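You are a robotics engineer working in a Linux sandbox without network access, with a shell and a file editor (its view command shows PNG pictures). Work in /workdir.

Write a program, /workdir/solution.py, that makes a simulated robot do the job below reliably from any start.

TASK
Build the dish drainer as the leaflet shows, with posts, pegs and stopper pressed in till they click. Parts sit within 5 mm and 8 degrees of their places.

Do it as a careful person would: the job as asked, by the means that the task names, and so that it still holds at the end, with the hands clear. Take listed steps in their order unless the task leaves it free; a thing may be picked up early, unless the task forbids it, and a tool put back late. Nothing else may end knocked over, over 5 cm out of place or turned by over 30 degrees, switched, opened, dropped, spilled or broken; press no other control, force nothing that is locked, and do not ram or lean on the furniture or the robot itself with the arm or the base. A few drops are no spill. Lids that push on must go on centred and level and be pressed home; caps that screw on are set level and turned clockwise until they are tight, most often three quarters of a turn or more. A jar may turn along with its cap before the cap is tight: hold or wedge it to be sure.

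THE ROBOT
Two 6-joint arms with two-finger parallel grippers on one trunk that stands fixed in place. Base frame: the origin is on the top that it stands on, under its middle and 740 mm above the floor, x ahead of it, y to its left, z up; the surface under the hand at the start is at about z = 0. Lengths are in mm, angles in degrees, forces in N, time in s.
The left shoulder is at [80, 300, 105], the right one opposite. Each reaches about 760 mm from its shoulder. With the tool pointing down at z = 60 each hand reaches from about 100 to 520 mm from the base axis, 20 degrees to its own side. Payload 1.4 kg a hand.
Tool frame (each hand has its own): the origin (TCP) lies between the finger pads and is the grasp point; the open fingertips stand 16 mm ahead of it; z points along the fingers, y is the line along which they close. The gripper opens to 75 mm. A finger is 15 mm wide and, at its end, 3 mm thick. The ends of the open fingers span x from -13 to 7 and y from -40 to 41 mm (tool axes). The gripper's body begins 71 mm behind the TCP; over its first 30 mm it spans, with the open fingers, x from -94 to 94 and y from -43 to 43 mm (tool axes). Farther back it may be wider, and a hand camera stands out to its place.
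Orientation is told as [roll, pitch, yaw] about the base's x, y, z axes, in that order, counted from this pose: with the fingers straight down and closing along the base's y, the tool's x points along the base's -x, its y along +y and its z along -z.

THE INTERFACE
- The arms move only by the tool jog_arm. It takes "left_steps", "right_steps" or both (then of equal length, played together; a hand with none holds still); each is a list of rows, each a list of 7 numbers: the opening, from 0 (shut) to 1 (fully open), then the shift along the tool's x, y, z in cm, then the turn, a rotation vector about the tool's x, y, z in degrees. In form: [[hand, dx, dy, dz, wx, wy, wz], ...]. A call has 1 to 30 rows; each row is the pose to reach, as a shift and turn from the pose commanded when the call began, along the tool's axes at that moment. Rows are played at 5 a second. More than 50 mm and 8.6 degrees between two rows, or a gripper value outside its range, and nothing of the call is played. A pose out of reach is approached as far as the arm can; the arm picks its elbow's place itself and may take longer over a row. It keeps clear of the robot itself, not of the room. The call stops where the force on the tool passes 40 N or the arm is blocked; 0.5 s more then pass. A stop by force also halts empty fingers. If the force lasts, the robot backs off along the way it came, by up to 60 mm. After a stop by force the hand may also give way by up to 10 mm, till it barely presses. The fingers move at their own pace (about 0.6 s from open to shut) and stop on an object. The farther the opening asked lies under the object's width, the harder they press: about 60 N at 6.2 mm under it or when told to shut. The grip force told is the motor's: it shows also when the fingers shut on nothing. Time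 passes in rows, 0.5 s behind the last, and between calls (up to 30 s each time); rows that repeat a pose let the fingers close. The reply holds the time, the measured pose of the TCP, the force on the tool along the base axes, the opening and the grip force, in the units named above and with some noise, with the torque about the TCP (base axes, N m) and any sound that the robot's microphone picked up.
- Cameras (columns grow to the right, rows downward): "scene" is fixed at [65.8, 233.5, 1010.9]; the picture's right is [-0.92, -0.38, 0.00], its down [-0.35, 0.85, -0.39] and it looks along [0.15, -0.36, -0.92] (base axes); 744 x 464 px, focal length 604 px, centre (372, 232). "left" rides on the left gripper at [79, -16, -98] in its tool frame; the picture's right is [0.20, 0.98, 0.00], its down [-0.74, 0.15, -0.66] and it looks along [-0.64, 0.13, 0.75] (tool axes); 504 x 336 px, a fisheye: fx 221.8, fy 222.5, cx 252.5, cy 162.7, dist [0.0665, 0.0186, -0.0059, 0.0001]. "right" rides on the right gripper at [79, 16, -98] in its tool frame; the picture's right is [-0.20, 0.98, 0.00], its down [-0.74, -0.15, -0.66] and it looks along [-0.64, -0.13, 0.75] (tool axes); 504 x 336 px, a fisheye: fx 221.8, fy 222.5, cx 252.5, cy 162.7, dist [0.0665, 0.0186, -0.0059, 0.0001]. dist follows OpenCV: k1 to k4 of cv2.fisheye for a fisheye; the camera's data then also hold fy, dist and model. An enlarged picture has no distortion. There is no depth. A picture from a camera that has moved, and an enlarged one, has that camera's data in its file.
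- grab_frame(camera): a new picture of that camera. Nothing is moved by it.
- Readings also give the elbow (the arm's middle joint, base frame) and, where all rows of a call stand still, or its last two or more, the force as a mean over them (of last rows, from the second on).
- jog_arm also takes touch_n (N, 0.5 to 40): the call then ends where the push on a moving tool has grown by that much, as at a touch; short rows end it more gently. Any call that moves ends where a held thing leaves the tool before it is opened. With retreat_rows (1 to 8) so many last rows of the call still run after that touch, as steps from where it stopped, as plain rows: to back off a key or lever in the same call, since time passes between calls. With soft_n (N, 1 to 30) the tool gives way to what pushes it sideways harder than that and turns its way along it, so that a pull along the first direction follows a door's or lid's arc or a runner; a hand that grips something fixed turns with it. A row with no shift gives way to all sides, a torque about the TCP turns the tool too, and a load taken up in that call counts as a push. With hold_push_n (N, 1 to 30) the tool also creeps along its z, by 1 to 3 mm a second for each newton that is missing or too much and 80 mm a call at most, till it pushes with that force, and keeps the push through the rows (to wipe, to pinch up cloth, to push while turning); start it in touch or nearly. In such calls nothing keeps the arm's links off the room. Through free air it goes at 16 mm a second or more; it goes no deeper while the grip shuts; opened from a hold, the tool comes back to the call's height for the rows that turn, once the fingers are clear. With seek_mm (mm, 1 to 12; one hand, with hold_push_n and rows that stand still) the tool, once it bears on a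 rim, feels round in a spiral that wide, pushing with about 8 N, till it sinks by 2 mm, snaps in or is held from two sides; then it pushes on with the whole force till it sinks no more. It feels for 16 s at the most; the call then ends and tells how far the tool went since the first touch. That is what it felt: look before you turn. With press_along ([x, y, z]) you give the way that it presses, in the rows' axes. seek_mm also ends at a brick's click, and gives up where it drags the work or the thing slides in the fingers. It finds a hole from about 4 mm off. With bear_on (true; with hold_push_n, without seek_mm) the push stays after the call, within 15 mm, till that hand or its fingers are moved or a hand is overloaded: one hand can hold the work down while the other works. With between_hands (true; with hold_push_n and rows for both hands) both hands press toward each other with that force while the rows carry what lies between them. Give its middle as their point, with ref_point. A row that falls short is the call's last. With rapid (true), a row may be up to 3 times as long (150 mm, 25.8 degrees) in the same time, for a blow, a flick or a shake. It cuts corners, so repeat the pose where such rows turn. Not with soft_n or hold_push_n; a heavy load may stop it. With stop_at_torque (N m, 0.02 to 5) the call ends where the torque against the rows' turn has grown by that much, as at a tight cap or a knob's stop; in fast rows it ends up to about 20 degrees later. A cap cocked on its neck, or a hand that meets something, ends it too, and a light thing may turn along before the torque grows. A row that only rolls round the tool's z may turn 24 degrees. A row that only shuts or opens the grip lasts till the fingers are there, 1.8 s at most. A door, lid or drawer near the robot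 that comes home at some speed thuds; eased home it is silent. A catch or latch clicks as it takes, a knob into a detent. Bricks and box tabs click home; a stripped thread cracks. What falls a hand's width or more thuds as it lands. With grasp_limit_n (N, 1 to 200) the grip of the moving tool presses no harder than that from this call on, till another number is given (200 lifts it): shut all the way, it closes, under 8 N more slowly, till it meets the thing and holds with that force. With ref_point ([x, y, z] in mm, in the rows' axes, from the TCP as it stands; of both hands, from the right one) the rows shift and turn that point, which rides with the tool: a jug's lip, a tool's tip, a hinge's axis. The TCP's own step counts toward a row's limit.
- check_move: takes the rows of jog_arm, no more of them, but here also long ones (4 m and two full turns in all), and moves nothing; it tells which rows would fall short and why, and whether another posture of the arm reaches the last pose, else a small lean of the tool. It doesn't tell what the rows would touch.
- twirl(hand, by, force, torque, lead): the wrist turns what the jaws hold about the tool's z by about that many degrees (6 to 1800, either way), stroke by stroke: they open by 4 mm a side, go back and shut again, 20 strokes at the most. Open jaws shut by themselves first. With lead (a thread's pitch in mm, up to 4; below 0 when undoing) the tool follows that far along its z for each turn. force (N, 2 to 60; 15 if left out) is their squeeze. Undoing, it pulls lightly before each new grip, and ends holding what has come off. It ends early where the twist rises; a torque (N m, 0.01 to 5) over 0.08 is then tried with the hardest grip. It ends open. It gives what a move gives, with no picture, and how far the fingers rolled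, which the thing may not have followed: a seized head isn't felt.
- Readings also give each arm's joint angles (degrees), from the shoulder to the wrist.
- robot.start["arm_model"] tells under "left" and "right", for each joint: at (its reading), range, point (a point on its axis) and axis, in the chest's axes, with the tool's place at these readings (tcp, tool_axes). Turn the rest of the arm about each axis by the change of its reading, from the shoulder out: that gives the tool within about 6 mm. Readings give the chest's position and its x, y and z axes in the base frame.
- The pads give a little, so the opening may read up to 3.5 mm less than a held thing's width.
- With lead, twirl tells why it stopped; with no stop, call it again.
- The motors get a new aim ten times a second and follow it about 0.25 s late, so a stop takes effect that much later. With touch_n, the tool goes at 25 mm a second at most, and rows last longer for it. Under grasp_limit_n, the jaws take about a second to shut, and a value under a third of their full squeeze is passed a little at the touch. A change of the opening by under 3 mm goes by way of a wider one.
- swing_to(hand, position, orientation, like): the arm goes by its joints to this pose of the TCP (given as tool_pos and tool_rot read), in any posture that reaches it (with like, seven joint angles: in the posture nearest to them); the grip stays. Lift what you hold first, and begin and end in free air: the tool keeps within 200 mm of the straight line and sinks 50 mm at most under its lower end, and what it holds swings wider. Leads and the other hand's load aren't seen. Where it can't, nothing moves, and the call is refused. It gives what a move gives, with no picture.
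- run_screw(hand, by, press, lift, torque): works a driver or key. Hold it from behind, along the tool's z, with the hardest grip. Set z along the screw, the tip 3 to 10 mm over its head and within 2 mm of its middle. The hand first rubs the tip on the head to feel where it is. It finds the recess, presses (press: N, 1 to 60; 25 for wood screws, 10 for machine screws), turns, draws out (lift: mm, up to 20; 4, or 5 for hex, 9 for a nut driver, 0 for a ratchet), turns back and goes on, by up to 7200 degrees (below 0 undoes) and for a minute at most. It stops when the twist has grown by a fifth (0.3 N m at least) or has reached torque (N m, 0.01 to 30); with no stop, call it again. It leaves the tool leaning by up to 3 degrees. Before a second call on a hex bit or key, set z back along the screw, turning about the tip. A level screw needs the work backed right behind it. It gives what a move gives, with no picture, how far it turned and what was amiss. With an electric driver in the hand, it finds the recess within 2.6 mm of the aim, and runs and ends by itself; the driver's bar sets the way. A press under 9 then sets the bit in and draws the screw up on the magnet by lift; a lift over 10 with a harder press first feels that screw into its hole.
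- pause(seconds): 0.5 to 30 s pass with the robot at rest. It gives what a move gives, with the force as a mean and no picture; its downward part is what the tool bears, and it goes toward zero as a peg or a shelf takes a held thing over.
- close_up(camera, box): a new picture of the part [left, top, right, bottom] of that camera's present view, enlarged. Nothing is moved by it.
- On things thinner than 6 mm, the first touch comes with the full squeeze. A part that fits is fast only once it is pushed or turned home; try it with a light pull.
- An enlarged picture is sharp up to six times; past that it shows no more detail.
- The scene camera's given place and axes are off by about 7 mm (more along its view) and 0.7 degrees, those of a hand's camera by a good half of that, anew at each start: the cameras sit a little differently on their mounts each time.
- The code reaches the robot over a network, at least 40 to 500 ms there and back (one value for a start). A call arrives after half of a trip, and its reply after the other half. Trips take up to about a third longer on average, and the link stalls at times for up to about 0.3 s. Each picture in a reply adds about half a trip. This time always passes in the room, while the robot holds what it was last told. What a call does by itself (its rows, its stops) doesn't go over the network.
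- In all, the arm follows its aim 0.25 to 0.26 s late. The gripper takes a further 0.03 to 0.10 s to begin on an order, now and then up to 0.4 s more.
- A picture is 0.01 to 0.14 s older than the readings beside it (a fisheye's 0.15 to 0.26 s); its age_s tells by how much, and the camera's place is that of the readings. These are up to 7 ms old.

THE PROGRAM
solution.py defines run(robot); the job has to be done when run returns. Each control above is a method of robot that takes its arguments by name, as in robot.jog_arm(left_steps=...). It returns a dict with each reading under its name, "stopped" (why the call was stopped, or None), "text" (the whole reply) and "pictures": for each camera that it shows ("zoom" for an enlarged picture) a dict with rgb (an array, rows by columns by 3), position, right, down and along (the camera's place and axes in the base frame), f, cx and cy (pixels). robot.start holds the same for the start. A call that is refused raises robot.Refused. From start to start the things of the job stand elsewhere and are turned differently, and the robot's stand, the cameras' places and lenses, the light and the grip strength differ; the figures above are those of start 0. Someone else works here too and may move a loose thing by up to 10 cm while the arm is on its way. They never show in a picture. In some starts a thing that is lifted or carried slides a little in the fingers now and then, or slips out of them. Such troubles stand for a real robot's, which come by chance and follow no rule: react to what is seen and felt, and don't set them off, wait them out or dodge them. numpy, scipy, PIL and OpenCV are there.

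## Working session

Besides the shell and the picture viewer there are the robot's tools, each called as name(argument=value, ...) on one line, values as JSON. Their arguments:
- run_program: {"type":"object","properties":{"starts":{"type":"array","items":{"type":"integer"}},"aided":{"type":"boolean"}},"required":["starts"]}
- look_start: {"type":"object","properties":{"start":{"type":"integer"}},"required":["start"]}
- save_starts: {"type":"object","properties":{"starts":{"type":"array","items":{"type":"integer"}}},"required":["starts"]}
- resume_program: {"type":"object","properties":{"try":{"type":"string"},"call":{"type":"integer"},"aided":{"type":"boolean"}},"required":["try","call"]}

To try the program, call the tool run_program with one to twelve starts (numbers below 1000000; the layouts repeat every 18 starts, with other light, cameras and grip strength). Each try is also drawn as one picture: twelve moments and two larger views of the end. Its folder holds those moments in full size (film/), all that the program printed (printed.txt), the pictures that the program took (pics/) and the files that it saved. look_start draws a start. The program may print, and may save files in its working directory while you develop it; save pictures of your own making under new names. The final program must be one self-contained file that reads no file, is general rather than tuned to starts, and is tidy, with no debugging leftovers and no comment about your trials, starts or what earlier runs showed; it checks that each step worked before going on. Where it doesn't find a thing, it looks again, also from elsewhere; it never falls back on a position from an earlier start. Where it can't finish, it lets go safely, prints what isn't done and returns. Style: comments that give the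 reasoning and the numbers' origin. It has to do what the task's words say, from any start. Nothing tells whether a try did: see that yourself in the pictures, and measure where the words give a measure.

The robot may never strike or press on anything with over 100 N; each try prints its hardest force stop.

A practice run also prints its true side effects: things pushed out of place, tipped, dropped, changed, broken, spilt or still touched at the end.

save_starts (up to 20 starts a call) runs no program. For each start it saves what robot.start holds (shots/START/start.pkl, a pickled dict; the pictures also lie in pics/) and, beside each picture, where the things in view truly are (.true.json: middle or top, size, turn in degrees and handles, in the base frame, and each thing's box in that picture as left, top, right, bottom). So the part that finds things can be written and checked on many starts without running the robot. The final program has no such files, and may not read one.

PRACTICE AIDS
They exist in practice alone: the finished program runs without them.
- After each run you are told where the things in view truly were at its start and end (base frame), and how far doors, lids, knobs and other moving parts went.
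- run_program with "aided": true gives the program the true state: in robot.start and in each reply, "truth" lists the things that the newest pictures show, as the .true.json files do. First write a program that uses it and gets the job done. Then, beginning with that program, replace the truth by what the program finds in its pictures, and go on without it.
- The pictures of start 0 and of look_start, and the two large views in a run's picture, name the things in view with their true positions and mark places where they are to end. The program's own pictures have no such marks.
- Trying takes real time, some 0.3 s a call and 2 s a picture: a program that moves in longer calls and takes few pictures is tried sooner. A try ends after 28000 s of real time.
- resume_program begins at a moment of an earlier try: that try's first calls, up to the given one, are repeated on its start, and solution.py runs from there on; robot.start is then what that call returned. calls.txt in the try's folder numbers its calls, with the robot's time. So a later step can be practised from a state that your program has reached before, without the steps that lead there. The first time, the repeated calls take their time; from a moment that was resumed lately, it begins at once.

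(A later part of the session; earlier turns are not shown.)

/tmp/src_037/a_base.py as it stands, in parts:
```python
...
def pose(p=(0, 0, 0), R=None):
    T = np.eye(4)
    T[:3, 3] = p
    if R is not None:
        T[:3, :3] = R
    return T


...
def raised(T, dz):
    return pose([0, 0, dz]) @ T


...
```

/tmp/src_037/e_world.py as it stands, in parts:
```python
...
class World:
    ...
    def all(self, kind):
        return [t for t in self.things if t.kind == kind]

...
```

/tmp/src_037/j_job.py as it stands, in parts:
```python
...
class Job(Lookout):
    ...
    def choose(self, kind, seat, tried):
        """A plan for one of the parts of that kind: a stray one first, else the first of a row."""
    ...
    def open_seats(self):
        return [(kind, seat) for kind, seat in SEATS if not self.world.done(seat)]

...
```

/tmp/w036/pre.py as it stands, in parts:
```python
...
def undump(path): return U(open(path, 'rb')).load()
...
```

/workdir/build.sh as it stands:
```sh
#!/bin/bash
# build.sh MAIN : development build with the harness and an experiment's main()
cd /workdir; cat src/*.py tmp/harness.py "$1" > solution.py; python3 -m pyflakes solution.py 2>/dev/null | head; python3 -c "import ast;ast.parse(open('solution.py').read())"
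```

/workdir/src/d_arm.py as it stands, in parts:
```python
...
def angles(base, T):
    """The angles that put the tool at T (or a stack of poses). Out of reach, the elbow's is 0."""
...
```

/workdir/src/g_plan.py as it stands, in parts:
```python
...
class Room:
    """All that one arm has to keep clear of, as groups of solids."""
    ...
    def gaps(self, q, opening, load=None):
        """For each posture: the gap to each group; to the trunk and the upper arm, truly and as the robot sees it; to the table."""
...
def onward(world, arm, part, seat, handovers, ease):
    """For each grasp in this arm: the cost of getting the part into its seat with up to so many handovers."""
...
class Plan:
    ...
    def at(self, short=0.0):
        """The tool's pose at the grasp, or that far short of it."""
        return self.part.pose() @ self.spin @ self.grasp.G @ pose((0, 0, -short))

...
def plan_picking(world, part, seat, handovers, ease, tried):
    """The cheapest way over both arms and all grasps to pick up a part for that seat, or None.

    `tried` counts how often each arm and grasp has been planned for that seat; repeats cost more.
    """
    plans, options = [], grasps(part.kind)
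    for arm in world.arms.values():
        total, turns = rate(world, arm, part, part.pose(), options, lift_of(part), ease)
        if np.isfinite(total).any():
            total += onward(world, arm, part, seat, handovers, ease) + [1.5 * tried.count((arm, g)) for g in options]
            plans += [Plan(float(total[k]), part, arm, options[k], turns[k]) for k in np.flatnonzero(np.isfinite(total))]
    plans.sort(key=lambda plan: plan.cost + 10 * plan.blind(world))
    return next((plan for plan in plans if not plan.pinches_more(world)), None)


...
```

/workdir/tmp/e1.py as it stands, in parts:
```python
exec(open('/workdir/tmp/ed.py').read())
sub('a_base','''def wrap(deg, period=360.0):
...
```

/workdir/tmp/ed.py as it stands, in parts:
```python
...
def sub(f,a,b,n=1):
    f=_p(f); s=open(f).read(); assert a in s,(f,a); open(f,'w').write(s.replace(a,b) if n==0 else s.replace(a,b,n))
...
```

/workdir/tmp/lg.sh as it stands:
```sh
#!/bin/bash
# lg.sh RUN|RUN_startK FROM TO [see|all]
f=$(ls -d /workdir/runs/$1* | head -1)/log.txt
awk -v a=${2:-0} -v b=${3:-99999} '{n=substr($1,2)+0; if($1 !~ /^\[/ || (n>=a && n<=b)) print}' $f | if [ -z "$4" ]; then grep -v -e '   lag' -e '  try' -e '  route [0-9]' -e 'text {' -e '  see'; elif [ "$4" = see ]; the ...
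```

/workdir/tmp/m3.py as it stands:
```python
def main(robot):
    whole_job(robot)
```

```bash
cd /workdir && export OMP_NUM_THREADS=1 OPENBLAS_NUM_THREADS=1 && grep -n "gaps\[:, *-\|\[:, *:-\|\[\.\.\., *-" src/*.py; (python3 tmp/t6.py 0 1 2 3 4 5 6 7 8 > /tmp/p_n1.txt & python3 tmp/t6.py 9 10 11 12 13 14 15 16 17 > /tmp/p_n2.txt; wait); cat /tmp/p_n1.txt /tmp/p_n2.txt > /tmp/p_n.txt; ls /tmp/p_b*; paste -d'\n' <(cat /tmp/p_b0.txt /tmp/p_b1.txt 2>/dev/null | sort -n) /tmp/p_n.txt
```

```text
src/b_vision.py:327:            right[m] = np.max([np.maximum(v[:, :-8], v[:, 1:-7]) * (1 - np.minimum(v[:, 8:], v[:, 7:-1])) for v in scores], 0)
src/b_vision.py:330:            right[m] = np.maximum(score[:, :-8], score[:, 1:-7])
src/b_vision.py:334:    peak = (slope[:, 1:-1] >= slope[:, :-2]) & (slope[:, 1:-1] > slope[:, 2:])
src/f_find.py:251:    both = (seen[:, :-6] & seen[:, 6:])[rows] & (y < BASES['right'][1] - 110)
src/f_find.py:256:    steps = np.clip(warmth[:, :-6] - warmth[:, 6:], -0.05, 0.05)[rows] * both
src/g_plan.py:257:    blocked = (gaps.min(1) < 0.5 - ease) | (gaps[:, -1] < -2.5)
src/g_plan.py:350:        return float(max(options, key=lambda wide: min((wide - self.grasp.width) / 2, room.gaps(q, wide)[:, :-1].min() - 2)))
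src/g_plan.py:435:            gaps = np.where(gaps[:, -1] > 1, gaps[:, :-1].min(1), 0)
/tmp/p_b0.txt
/tmp/p_b1.txt
0 stR10/0 hoR10/1 hoR10/2 hoR10/2 hoR20/2 hoR20/3 hoR18/4 poR28/1 poR28/1 poL20/0 poL20/0 peR42/3 peL35/2 cuR12/1 cuR12/2 loR35/4 loR12/1 shR24/3 shL12/1 15 2.7
0 stR10/0 hoR10/1 hoR10/2 hoR10/2 hoR20/2 hoR20/3 hoR18/4 poR28/1 poR28/1 poL20/0 poL20/0 peR42/3 peL35/2 cuR12/1 cuR12/2 loR35/4 loR12/1 shR24/3 shL12/1 16 2.9
1 stL35/23 hoR18/1 hoR10/2 hoR20/3 hoR20/3 hoR20/3 hoR18/4 poR28/1 poR35/2 poL20/0 poL20/0 peR50/5 peL35/2 cuR24/4 cuR35/4 loR35/5 loR12/1 shR12/3 shL35/3 16 6.0
1 stL35/23 hoR18/1 hoR10/2 hoR20/3 hoR20/3 hoR20/3 hoR18/4 poR28/1 poR35/2 poL20/0 poL20/0 peR50/5 peL35/2 cuR24/3 cuR35/4 loR35/5 loR12/1 shR12/3 shL35/3 18 6.4
2 stR10/0 hoR20/1 hoR20/2 hoR20/2 hoR20/2 hoR30/3 hoR18/3 poR20/1(far) poR28/1 poR28/1 poL28/1 peR35/3 peR42/3 cuR24/2 cuR0/3 loR15/5(far) loR0/2 shR12/2(far) shR12/1 11 1.5
2 stR10/0 hoR20/1 hoR20/2 hoR20/2 hoR20/2 hoR30/3 hoR18/3 poR20/1(far) poR28/1 poR28/1 poL28/1 peR35/3 peR42/3 cuR24/2 cuR0/3 loR15/5(far) loR0/2 shR12/2(far) shR12/1 11 1.6
3 stR10/0(far) hoR10/0 hoR10/1 hoR10/1 hoR20/2 hoR20/2 hoR20/3 poR20/0(far) poR10/0(far) poR10/0 poR20/0 peR20/1(far) peR20/0 cuR12/1(far) cuR35/8(far) loR15/3 loR0/2(NOVIEW) shR12/2(far) shR12/2 13 2.7
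3 stR10/0(far) hoR10/0 hoR10/1 hoR10/1 hoR20/2 hoR20/2 hoR20/3 poR20/0(far) poR10/0(far) poR10/0 poR20/0 peR20/1(far) peR20/0 cuR12/1(far) cuR35/8(far) loR15/3 loR0/2(NOVIEW) shR12/2(far) shR12/1 13 2.6
4 stR10/0(far) hoR25/1(far) hoR20/1 hoR20/1 hoR20/2 hoR20/2 hoR20/2 poR20/1(NOVIEW) poR28/1(NOVIEW) poR20/1 poR35/2 peR20/1(far) peR28/1 cuR12/1(far) cuR12/2(far) loR15/4 loR15/3(NOVIEW) shR12/2(far) shR12/1 12 2.1
4 stR10/0(far) hoR25/1(far) hoR20/1 hoR20/1 hoR20/2 hoR20/2 hoR20/2 poR20/1(NOVIEW) poR28/1(NOVIEW) poR20/1 poR35/2 peR20/1(far) peR28/1 cuR12/1(far) cuR12/2(far) loR15/4 loR0/3(NOVIEW) shR12/2(far) shR12/1 13 2.4
5 stR20/11 hoR20/1 hoR20/2 hoR20/2 hoR20/2 hoR20/2 hoR20/2 poR20/0(far) poR20/0 poR20/0 poR28/1 peR28/1 peR35/2 cuR12/2 cuR12/5 loR15/4(far) loR0/2 shR12/2(far) shR12/1 16 3.1
5 stR20/28 hoR20/1 hoR20/2 hoR20/2 hoR20/2 hoR20/2 hoR20/2 poR20/0(far) poR20/0 poR20/0 poR28/1 peR28/1 peR35/2 cuR12/2 cuR12/5 loR15/4(far) loR0/2 shR12/2(far) shR12/1 16 4.0
6 stR10/0 hoR10/1 hoR20/2 hoR20/2 hoR30/3 hoR25/4 hoR25/4 poR20/0(far) poR10/0(far) poR20/0 poR28/1 peR20/1(far) peR20/1 cuR24/2(far) cuR12/2(far) loR30/6 loR0/3 shR12/2(NOVIEW) shR12/1 14 2.1
6 stR10/0 hoR10/1 hoR20/2 hoR20/2 hoR30/3 hoR25/4 hoR25/4 poR20/0(far) poR10/0(far) poR20/0 poR28/1 peR20/1(far) peR20/1 cuR24/2(far) cuR12/2(far) loR30/6 loR0/3 shR12/2(NOVIEW) shR12/1 13 1.7
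7 stR20/1 hoR10/0 hoR10/2 hoR10/2 hoR20/2 hoR20/3 hoR15/3 poR20/1(far) poR20/1 poR20/1 poL20/0 peR28/1 peR28/1 cuR24/2 cuR45/29(HO) loR15/4(far) loR0/2 shR12/2(far) shR12/1 14 2.1
7 stR20/1 hoR10/0 hoR10/2 hoR10/2 hoR20/2 hoR20/3 hoR15/3 poR20/1(far) poR20/1 poR20/1 poL20/0 peR28/1 peR28/1 cuR24/2 cuR45/29(HO) loR15/4(far) loR0/2 shR12/2(far) shR12/1 15 2.1
8 stL20/27 hoR20/1 hoR20/2 hoR20/2 hoR20/2 hoR20/3 hoR18/4 poR50/6 poL35/3 poL28/1 poL28/1 peL42/4 peL28/1 cuR12/2 cuR12/5 loR35/4 loR12/1 shR35/4 shL12/1 10 2.0
8 stL20/27 hoR20/1 hoR20/2 hoR20/2 hoR20/2 hoR20/3 hoR18/4 poR50/6 poL35/3 poL28/1 poL28/1 peL42/4 peL28/1 cuR12/2 cuR12/5 loR35/4 loR12/1 shR35/4 shL12/1 13 2.5
9 stR10/0 hoR20/1 hoR20/2 hoR10/1 hoR10/1 hoR10/2 hoR20/2 poR20/1(far) poR20/1 poR20/1 poL20/0 peR28/2 peR35/2 cuR0/3(far) cuR0/3 loR30/5(far) loR0/2 shR12/2(far) shR12/1 10 1.5
9 stR10/0 hoR20/1 hoR20/2 hoR10/1 hoR10/1 hoR10/2 hoR20/2 poR20/1(far) poR20/1 poR20/1 poL20/0 peR28/2 peR35/2 cuR0/3(far) cuR0/3 loR30/5(far) loR0/2 shR12/2(far) shR12/1 14 2.2
9 stR10/0 hoR20/1 hoR20/2 hoR10/1 hoR10/1 hoR10/2 hoR20/2 poR20/1(far) poR20/1 poR20/1 poL20/0 peR28/2 peR35/2 cuR0/3(far) cuR0/3 loR30/5(far) loR0/2 shR12/2(far) shR12/1 11 1.7
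10 stR10/0 hoR18/1 hoR10/3 hoR18/4 hoR18/4 hoR18/4 hoR18/4 poR35/2 poL35/2 poL20/0 poL20/0 peL35/3 peL28/1 cuR12/2 cuR12/2 loR35/4 loR12/1 shR35/5 shL45/8 14 3.0
10 stR10/0 hoR18/1 hoR10/3 hoR18/4 hoR18/4 hoR18/4 hoR18/4 poR35/2 poL35/2 poL20/0 poL20/0 peL35/3 peL28/1 cuR12/2 cuR12/2 loR35/4 loR12/1 shR35/5 shL45/7 10 2.2
11 stR10/0 hoR10/0 hoR10/1 hoR20/2 hoR20/2 hoR30/3 hoR18/3 poR20/1(far) poR20/1(far) poR20/1 poR35/2 peR20/1(far) peR20/1 cuR12/2(far) cuR35/3(far) loR30/7(NOVIEW) loR0/2 shR12/2(far) shR12/2 11 1.3
10 stR10/0 hoR18/1 hoR10/3 hoR18/4 hoR18/4 hoR18/4 hoR18/4 poR35/2 poL35/2 poL20/0 poL20/0 peL35/3 peL28/1 cuR12/2 cuR12/2 loR35/4 loR12/1 shR35/5 shL45/8 11 2.3
12 stL28/17 hoR10/1 hoR10/2 hoR10/2 hoR10/3 hoR20/3 hoR20/3 poR28/1 poR28/1 poL20/0 poL20/0 peL42/4 peL28/1 cuR12/1 cuR0/2 loR24/2 loR12/1 shR24/4 shL12/1 13 2.4
11 stR10/0 hoR10/0 hoR10/1 hoR20/2 hoR20/2 hoR30/3 hoR18/3 poR20/1(far) poR20/1(far) poR20/1 poR35/2 peR20/1(far) peR20/1 cuR12/2(far) cuR35/3(far) loR30/7(NOVIEW) loR0/2 shR12/2(far) shR12/2 9 1.0
13 stR10/0 hoR10/0 hoR10/1 hoR20/2 hoR20/2 hoR30/3 hoR18/3 poR20/1(far) poR20/1(far) poR20/0 poR20/1 peR20/1 peR20/1 cuR45/6(far) cuR35/8(far) loR15/4 loR0/2(far) shR12/2(far) shR12/1 12 1.9
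11 stR10/0 hoR10/0 hoR10/1 hoR20/2 hoR20/2 hoR30/3 hoR18/3 poR20/1(far) poR20/1(far) poR20/1 poR35/2 peR20/1(far) peR20/1 cuR12/2(far) cuR35/3(far) loR30/7(NOVIEW) loR0/2 shR12/2(far) shR12/2 9 1.1
14 stR20/1 hoR18/1 hoR20/3 hoR20/3 hoR18/4 hoR18/4 hoR25/5 poR50/11 poR35/2 poL20/0 poL20/0 peL35/2 peL20/1 cuR0/4 cuR0/4 loR35/4 loR12/1 shR35/8 shL12/1 14 2.6
12 stL28/17 hoR10/1 hoR10/2 hoR10/2 hoR10/3 hoR20/3 hoR20/3 poR28/1 poL35/2(NOVIEW) poL20/0 poL20/0 peL42/4 peL28/1 cuR12/1 cuR12/3 loR24/2 loR12/1 shR24/4 shL12/1 11 2.1
15 stR20/1 hoR30/1 hoR20/2 hoR20/2 hoR20/2 hoR30/3 hoR30/3 poR20/0(far) poR20/0(far) poR20/0 poR20/0 peR20/1(far) peR28/1 cuR12/2(far) cuR12/2(far) loR30/7(NOVIEW) loR0/2 shR24/3(NOVIEW) shR12/2 12 1.4
12 stL28/17 hoR10/1 hoR10/2 hoR10/2 hoR10/3 hoR20/3 hoR20/3 poR28/1 poL35/2(NOVIEW) poL20/0 poL20/0 peL42/4 peL28/1 cuR12/1 cuR12/3 loR24/2 loR12/1 shR24/4 shL12/1 11 2.1
16 stR0/5 hoR20/1 hoR20/2 hoR20/2 hoR30/3 hoR25/4 hoR25/4 poR20/1(far) poR10/1 poR20/1 poR20/1 peR20/1(far) peR20/1 cuR12/2(far) cuR35/4 loR30/6(far) loR0/2 shR24/3(NOVIEW) shR12/2 12 1.6
13 stR10/0 hoR10/0 hoR10/1 hoR20/2 hoR20/2 hoR30/3 hoR18/3 poR20/1(far) poR20/1(far) poR20/0 poR20/1 peR20/1 peR20/1 cuR45/6(far) cuR35/8(far) loR15/4 loR0/2(far) shR12/2(far) shR12/1 9 1.3
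17 stR42/8 hoR20/1 hoR20/2 hoR20/2 hoR20/2 hoR20/2 hoR20/2 poR20/1(far) poR20/1 poR20/0 poL20/0 peR28/1 peR28/1 cuR12/1 cuR35/4 loR15/3(far) loR0/2 shR12/2(far) shR12/1 14 2.5
13 stR10/0 hoR10/0 hoR10/1 hoR20/2 hoR20/2 hoR30/3 hoR18/3 poR20/1(far) poR20/1(far) poR20/0 poR20/1 peR20/1 peR20/1 cuR45/6(far) cuR35/8(far) loR15/4 loR0/2(far) shR12/2(far) shR12/1 9 1.4

14 stR20/1 hoR18/1 hoR20/3 hoR20/3 hoR18/4 hoR18/4 hoR25/5 poR50/11 poR35/2 poL20/0 poL20/0 peL35/2 peL20/1 cuR0/3 cuR0/4 loR35/4 loR12/1 shR35/8 shL12/1 11 2.0

14 stR20/1 hoR18/1 hoR20/3 hoR20/3 hoR18/4 hoR18/4 hoR25/5 poR50/11 poR35/2 poL20/0 poL20/0 peL35/2 peL20/1 cuR0/3 cuR0/4 loR35/4 loR12/1 shR35/8 shL12/1 11 2.0

15 stR10/0 hoR30/1 hoR20/2 hoR20/2 hoR20/2 hoR30/3 hoR30/3 poR20/0(far) poR20/0(far) poR20/0 poR20/0 peR20/1(far) peR28/1 cuR12/2(far) cuR12/2(far) loR30/7(NOVIEW) loR0/2 shR24/3(NOVIEW) shR12/2 9 1.1

15 stR20/1 hoR30/1 hoR20/2 hoR20/2 hoR20/2 hoR30/3 hoR30/3 poR20/0(far) poR20/0(far) poR20/0 poR20/0 peR20/1(far) peR28/1 cuR12/2(far) cuR12/2(far) loR30/7(NOVIEW) loR0/2 shR24/3(NOVIEW) shR12/2 10 1.1

16 stR10/4 hoR20/1 hoR20/2 hoR20/2 hoR30/3 hoR25/4 hoR25/4 poR20/1(far) poR10/1 poR20/1 poR20/1 peR20/1(far) peR20/1 cuR12/2(far) cuR35/4 loR30/6(far) loR0/2 shR12/4(NOVIEW) shR12/2 9 1.0

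16 stR10/4 hoR20/1 hoR20/2 hoR20/2 hoR30/3 hoR25/4 hoR25/4 poR20/1(far) poR10/1 poR20/1 poR20/1 peR20/1(far) peR20/1 cuR12/2(far) cuR35/4 loR30/6(far) loR0/2 shR12/4(NOVIEW) shR12/2 9 1.1

17 stR42/8 hoR20/1 hoR20/2 hoR20/2 hoR20/2 hoR20/2 hoR20/2 poR20/1(far) poR20/1 poR20/0 poL20/0 peR28/1 peR28/1 cuR12/1 cuR35/4 loR15/4(far) loR0/2 shR12/2(far) shR12/1 10 1.8

17 stR42/8 hoR20/1 hoR20/2 hoR20/2 hoR20/2 hoR20/2 hoR20/2 poR20/1(far) poR20/1 poR20/0 poL20/0 peR28/1 peR28/1 cuR12/1 cuR35/4 loR15/4(far) loR0/2 shR12/2(far) shR12/1 11 2.0
```

```bash
cd /workdir && export OMP_NUM_THREADS=1 OPENBLAS_NUM_THREADS=1 && python3 - <<'E'
exec(open('/workdir/tmp/ed.py').read())
sub('src/g_plan.py','''            total += onward(world, arm, part, seat, handovers, ease) + [1.5 * tried.count((arm, g)) for g in options]
''','''            total += onward(world, arm, part, seat, handovers, ease)
            total = (total + 1) * [{0: 1, 1: 2.5}.get(tried.count((arm, g)), np.inf) for g in options]
''')
sub('src/g_plan.py','`tried` counts how often each arm and grasp has been planned for that seat; repeats cost more.','`tried` lists the arms and grasps planned for that seat so far; a second try costs more, and there is no third.')
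E
for r in 037_start113 036_start95 037_start118; do grep -n "PLAN stopper\|TROUBLE\|STOP\| at \[" runs/$r/log.txt | head -12 | cut -c1-200; ls runs/$r/st/job* | head -3; done
cat > tmp/x6.py <<'E'
exec(open('/workdir/tmp/pre.py').read())
log=lambda *a:None
np.set_printoptions(precision=1,suppress=True,linewidth=200)
for f in sys.argv[1:]:
    job=undump(f); w=job.world; kind,seat=job.open_seats()[0]; tried=[]
    p=w.all('stopper')[0]; print(f,kind,p.known and p.pose()[:3,3],p.known and p.pose()[:3,2])
    for k in range(5):
      try:
        pl=job.choose(kind,seat,tried); q=angles(pl.arm.base,np.array([pl.at(),pl.at(pl.back),raised(pl.at(),22)])); g=Room(w,pl.arm,[pl.part],False).gaps(q,pl.grasp.opening).min(0)
        print('  ',pl.arm.name,round(pl.cost,1),pl.at()[:3,3],pl.at()[:3,2],np.degrees(q[0]),g[-5:],g[:-5].min().round(1),g[:-5].argmin()-len(g))
      except Trouble as e: print('  ',e)
E
python3 tmp/x6.py runs/037_start113/st/job0022.pkl runs/037_start113/st/job0023.pkl runs/036_start95/st/job0021.pkl runs/037_start118/st/job0038.pkl 2>&1 | tail -30
```

```text
41:[8 40]  look at [ 134.18 -148.28    6.18] ['long rail']
61:[15 86] PLAN stopper right 0.5 [ 0.  0. 38.] [ 0.34  0.   -0.94] [ 50.7  -64.92   0.  ] [-0. -0.  1.] 16 
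73:[22 110]   STOP right hand out of reach, approached as far as the arm can: row 7 (row 7: the arm would meet the robot's body; short by 5.0 mm and 0.0 degrees)
74:[23 111] TROUBLE out of reach
76:[28 126] PLAN stopper right 1.0 [ 0.  0. 38.] [ 0.47  0.   -0.88] [ 44.13 -64.96   3.91] [0. 0. 1.] 18 
84:[32 137]  at [-0.52  0.12 -0.69 -0.16 -0.49  0.04] [ 1.  -0.1  1.6]
115:[51 200]  at [ 0.78 -0.7   0.4   0.07  0.22  0.19] [0.9 2.2 1.6]
149:[71 269]  at [ 0.53 -0.44  0.71  0.06  0.12 -0.09] [0.1 0.1 1.9]
183:[91 336]  at [ 0.25 -0.34  0.48 -0.02  0.23 -0.22] [-0.5  0.3  1.5]
213:[109 394]  at [-0.05  0.32  0.52  0.    0.16 -0.07] [0.7 1.4 1.2]
247:[129 462]  at [ 0.42 -0.05  0.38  0.2  -0.07 -0.14] [-1.2  0.6  0.6]
281:[149 521]  at [ 0.1   0.35  0.08 -0.07  0.28 -0.23] [0.1 0.2 2. ]
runs/037_start113/st/job0023.pkl
runs/037_start113/st/job0046.pkl
runs/037_start113/st/job0066.pkl
40:[8 46]  look at [ 153.78 -164.79    5.01] ['long rail', 'long rail']
63:[15 82] PLAN stopper right 0.5 [ 0.  0. 38.] [ 0.34  0.   -0.94] [ 50.46 -65.25   0.01] [-0. -0.  1.] 16 
74:[22 98]   STOP right hand out of reach, approached as far as the arm can: row 7 (row 7: the arm would meet the robot's body; short by 5.0 mm and 0.0 degrees)
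76:[23 99] TROUBLE out of reach
79:[28 106] PLAN stopper right 1.0 [ 0.  0. 38.] [ 0.47  0.   -0.88] [ 43.41 -64.93   3.35] [0. 0. 1.] 18 
87:[32 115]  at [ 0.05 -0.81 -0.06 -0.41 -0.1   0.  ] [1.4 0.2 1.8]
119:[52 174]  at [ 1.2  -1.67 -0.36  0.23 -0.05  0.14] [-0.6  0.6  1.9]
157:[74 240]  at [ 2.27 -1.48 -1.16  0.08  0.31 -0.08] [0.4 0.8 1. ]
220:[107 341]  at [ 0.26 -0.39  0.33 -0.01  0.25 -0.14] [0.1 1.  1.5]
250:[125 389]  at [-0.43 -0.23 -1.26  0.04 -0.02  0.13] [-3.5  3.  -0.3]
280:[143 435]  at [-0.35 -0.66 -1.44 -0.    0.06  0.07] [ 0.7 -0.5  0.7]
329:[167 501]  at [-0.24  0.27 -0.83 -0.35 -0.04  0.11] [-0.7  0.4  1.9]
runs/036_start95/st/job0023.pkl
runs/036_start95/st/job0047.pkl
runs/036_start95/st/job0069.pkl
50:[13 79] PLAN stopper right 0.0 [ 0.  0. 38.] [ 0.17  0.   -0.98] [188.27  83.12   0.01] [ 0. -0.  1.] 18 
60:[16 90] TROUBLE not where it was: stopper
81:[27 115]  look at [117.3   43.57  10.49] ['stopper']
96:[30 137] PLAN stopper left 16.7 [6.  0.  2.5] [-1.  0. -0.] [101.58  35.83  13.06] [ 0.89  0.44 -0.15] 10 
109:[37 164]   STOP left hand out of reach, approached as far as the arm can: row 10 (row 10: the arm would meet the robot's body; short by 5.0 mm and 0.0 degrees)
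110:[38 166] TROUBLE out of reach
112:[44 176] PLAN stopper left 16.9 [7.01 0.   4.38] [-0.97  0.   -0.26] [101.28  36.75  13.92] [ 0.89  0.44 -0.15] 18 
123:[48 189]  at [ 0.21  1.02  0.55 -0.06 -0.08  0.32] [0.4 0.8 3.8]
125:[50 194] PLAN stopper right 3.6 [ 0.  0. 38.] [ 0.57  0.   -0.82] [101.74  34.33  39.75] [ 0.88  0.45 -0.15] 12 HANDOVER
144:[58 232]  at [ 4.82  1.42  1.05 -0.31  0.16 -0.2 ] [-0.5 -2.4 -0.7]
146:[59 239]  at [ 3.23  2.12  1.24 -0.19  0.32 -0.28] [-0.6 -3.1 -2. ]
178:[79 307]  at [-0.16  0.47 -1.29 -0.17 -0.14  0.29] [ 1.4 -0.1  1.1]
runs/037_start118/st/job0016.pkl
runs/037_start118/st/job0038.pkl
runs/037_start118/st/job0074.pkl
Traceback (most recent call last):
  File "/workdir/tmp/x6.py", line 5, in <module>
    job=undump(f); w=job.world; kind,seat=job.open_seats()[0]; tried=[]
  File "<string>", line 15, in undump
FileNotFoundError: [Errno 2] No such file or directory: 'runs/037_start113/st/job0022.pkl'
```

```bash
cd /workdir && export OMP_NUM_THREADS=1 OPENBLAS_NUM_THREADS=1 && python3 tmp/x6.py runs/037_start113/st/job0023.pkl runs/036_start95/st/job0023.pkl runs/037_start118/st/job0038.pkl 2>&1 | tail -30; tmp/lg.sh 037_start113 15 34 see | cut -c1-200
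```

```text
runs/037_start113/st/job0023.pkl stopper [ 44.1 -65.    3.9] [0. 0. 1.]
   right 2.0 [ 44.3 -64.9  41.9] [-0.2  0.4 -0.9] [ 88.7 -19.8 127.5  47.9 -14.4 -28.2] [40.  28.9  9.4 40.  27. ] 13.1 -15
   right 2.9 [ 44.3 -64.9  41.9] [-0.3  0.5 -0.8] [ 85.4 -25.3 132.9  42.4 -19.2 -29.3] [34.7 22.6 15.6 36.1 27.5] 13.3 -15
   right 4.0 [ 44.3 -64.9  45.9] [-0.2  0.4 -0.9] [ 88.7 -20.1 126.8  48.9 -14.4 -28.2] [40.  29.6  9.7 40.  31. ] 13.8 -15
   right 4.7 [ 44.3 -64.9  41.9] [-0.5  0.5 -0.7] [ 77.3 -23.4 133.3  44.4 -34.7 -49.5] [40.  40.  13.8 40.  28.1] 10.5 -15
   right 4.9 [ 44.3 -64.9  45.9] [-0.3  0.5 -0.8] [ 85.4 -25.6 132.2  43.5 -19.2 -29.3] [34.9 22.6 15.9 36.7 31.5] 13.3 -15
runs/036_start95/st/job0023.pkl stopper [ 43.4 -64.9   3.4] [0. 0. 1.]
   right 2.1 [ 43.5 -64.9  41.4] [-0.2  0.4 -0.9] [ 89.  -19.8 127.7  47.7 -14.2 -28. ] [40.  28.7  8.9 40.  26.5] 12.7 -15
   right 2.9 [ 43.5 -64.9  41.4] [-0.3  0.5 -0.8] [ 85.8 -25.3 133.1  42.2 -19.  -29.2] [34.6 22.5 15.5 35.3 26.9] 12.9 -15
   right 4.0 [ 43.5 -64.9  45.4] [-0.2  0.4 -0.9] [ 89.  -20.1 126.9  48.7 -14.2 -28. ] [40.  29.3  9.8 40.  30.5] 13.4 -15
   right 4.6 [ 43.5 -64.9  41.4] [-0.5  0.5 -0.7] [ 77.6 -23.4 133.5  44.2 -34.5 -49.4] [40.  40.  12.7 40.  27.6] 9.9 -15
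   right 4.9 [ 43.5 -64.9  45.4] [-0.3  0.5 -0.8] [ 85.8 -25.6 132.3  43.3 -19.  -29.2] [34.7 22.4 15.8 35.9 30.9] 13.0 -15
runs/037_start118/st/job0038.pkl stopper [101.3  36.7  13.9] [ 0.9  0.4 -0.1]
   left 17.9 [105.2  40.7  20. ] [-0.2 -0.4 -0.9] [-77.1 -13.1 128.7  43.7  18.8  73.9] [40.  40.  24.5 40.   2.4] 31.7 -14
   left 25.1 [107.1  41.6  19.5] [-0.5 -0.5 -0.8] [-64.9 -11.8 130.6  43.7  37.7  85.7] [40.  40.  40.  40.   2.9] 17.3 -32
   right 27.8 [129.   50.5  18.5] [-0.1 -0.1 -1. ] [71.2 34.2 72.7 79.  -5.9 44.5] [40.  40.  40.  40.   3.5] 21.3 -14
   left 29.0 [129.   50.5  18.5] [-0.1 -0.1 -1. ] [-59.4   2.8 115.2  62.6   8.3 -85.8] [40.  40.  40.  40.   3.5] 26.0 -14
   left 29.2 [131.5  51.8  19.1] [-0.4 -0.2 -0.9] [-50.3   8.2 115.2  62.3  22.7 -75.6] [40.  40.  40.  40.   3.9] 31.9 -32
[15 86] PLAN stopper right 0.5 [ 0.  0. 38.] [ 0.34  0.   -0.94] [ 50.7  -64.92   0.  ] [-0. -0.  1.] 16 
[16 89]  near 5.5 19.2
[19 103]   see right long rail 1.0 131 [11.19 10.32 -0.61 -0.23 -0.73  0.13] [ 148.31 -152.31    0.09] True
[19 103]   WIDER stopper 0.62 26
[19 103]   see right stopper 0.74 32 [-2.31 -1.53  3.32  0.02  0.28  0.2 ] [ 43.28 -63.9    2.92] True
[19 103]  pre [-15.37   0.57   1.34   0.45  -0.57  -1.34]
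[21 108]   see right long rail 1.0 107 [ 0.28 -0.13 -0.12  0.07 -0.02  0.04] [ 148.71 -152.21    0.08] True
[21 108]   see right stopper 0.82 37 [ 0.71 -1.1   1.19 -0.01  0.19 -0.01] [ 44.13 -64.96   3.91] True
[21 108]  pre [ 1.08  0.08 -1.17 -0.16  0.02  0.39]
[22 110]   STOP right hand out of reach, approached as far as the arm can: row 7 (row 7: the arm would meet the robot's body; short by 5.0 mm and 0.0 degrees)
[23 111] TROUBLE out of reach
[23 111] MARK trouble
[28 126] PLAN stopper right 1.0 [ 0.  0. 38.] [ 0.47  0.   -0.88] [ 44.13 -64.96   3.91] [0. 0. 1.] 18 
[29 128]  near 1.7 19.5
[31 134]   see right long rail 1.0 146 [ 0.7  -0.23 -0.35  0.17 -0.16  0.06] [ 149.   -151.96    0.09] True
[31 134]   see right stopper 0.79 37 [ 0.29 -0.58  0.3   0.02  0.19 -0.  ] [ 44.52 -65.51   4.1 ] True
[31 134]  pre [-0.78 -0.47 -1.16 -0.06 -0.28 -0.09]
[32 137]  at [-0.52  0.12 -0.69 -0.16 -0.49  0.04] [ 1.  -0.1  1.6]
[33 138]  shut 14.2 [-0.53 -0.   -0.51 -0.16 -0.39  0.11] [-0.4  2.   2.1]
[34 141]  put cost [0.]
[34 141]  near 1.8 14.0
```

```bash
cd /workdir && ./build.sh tmp/m3.py && rm -rf /tmp/src_040 && cp -r src /tmp/src_040
```

```text
(no output)
```

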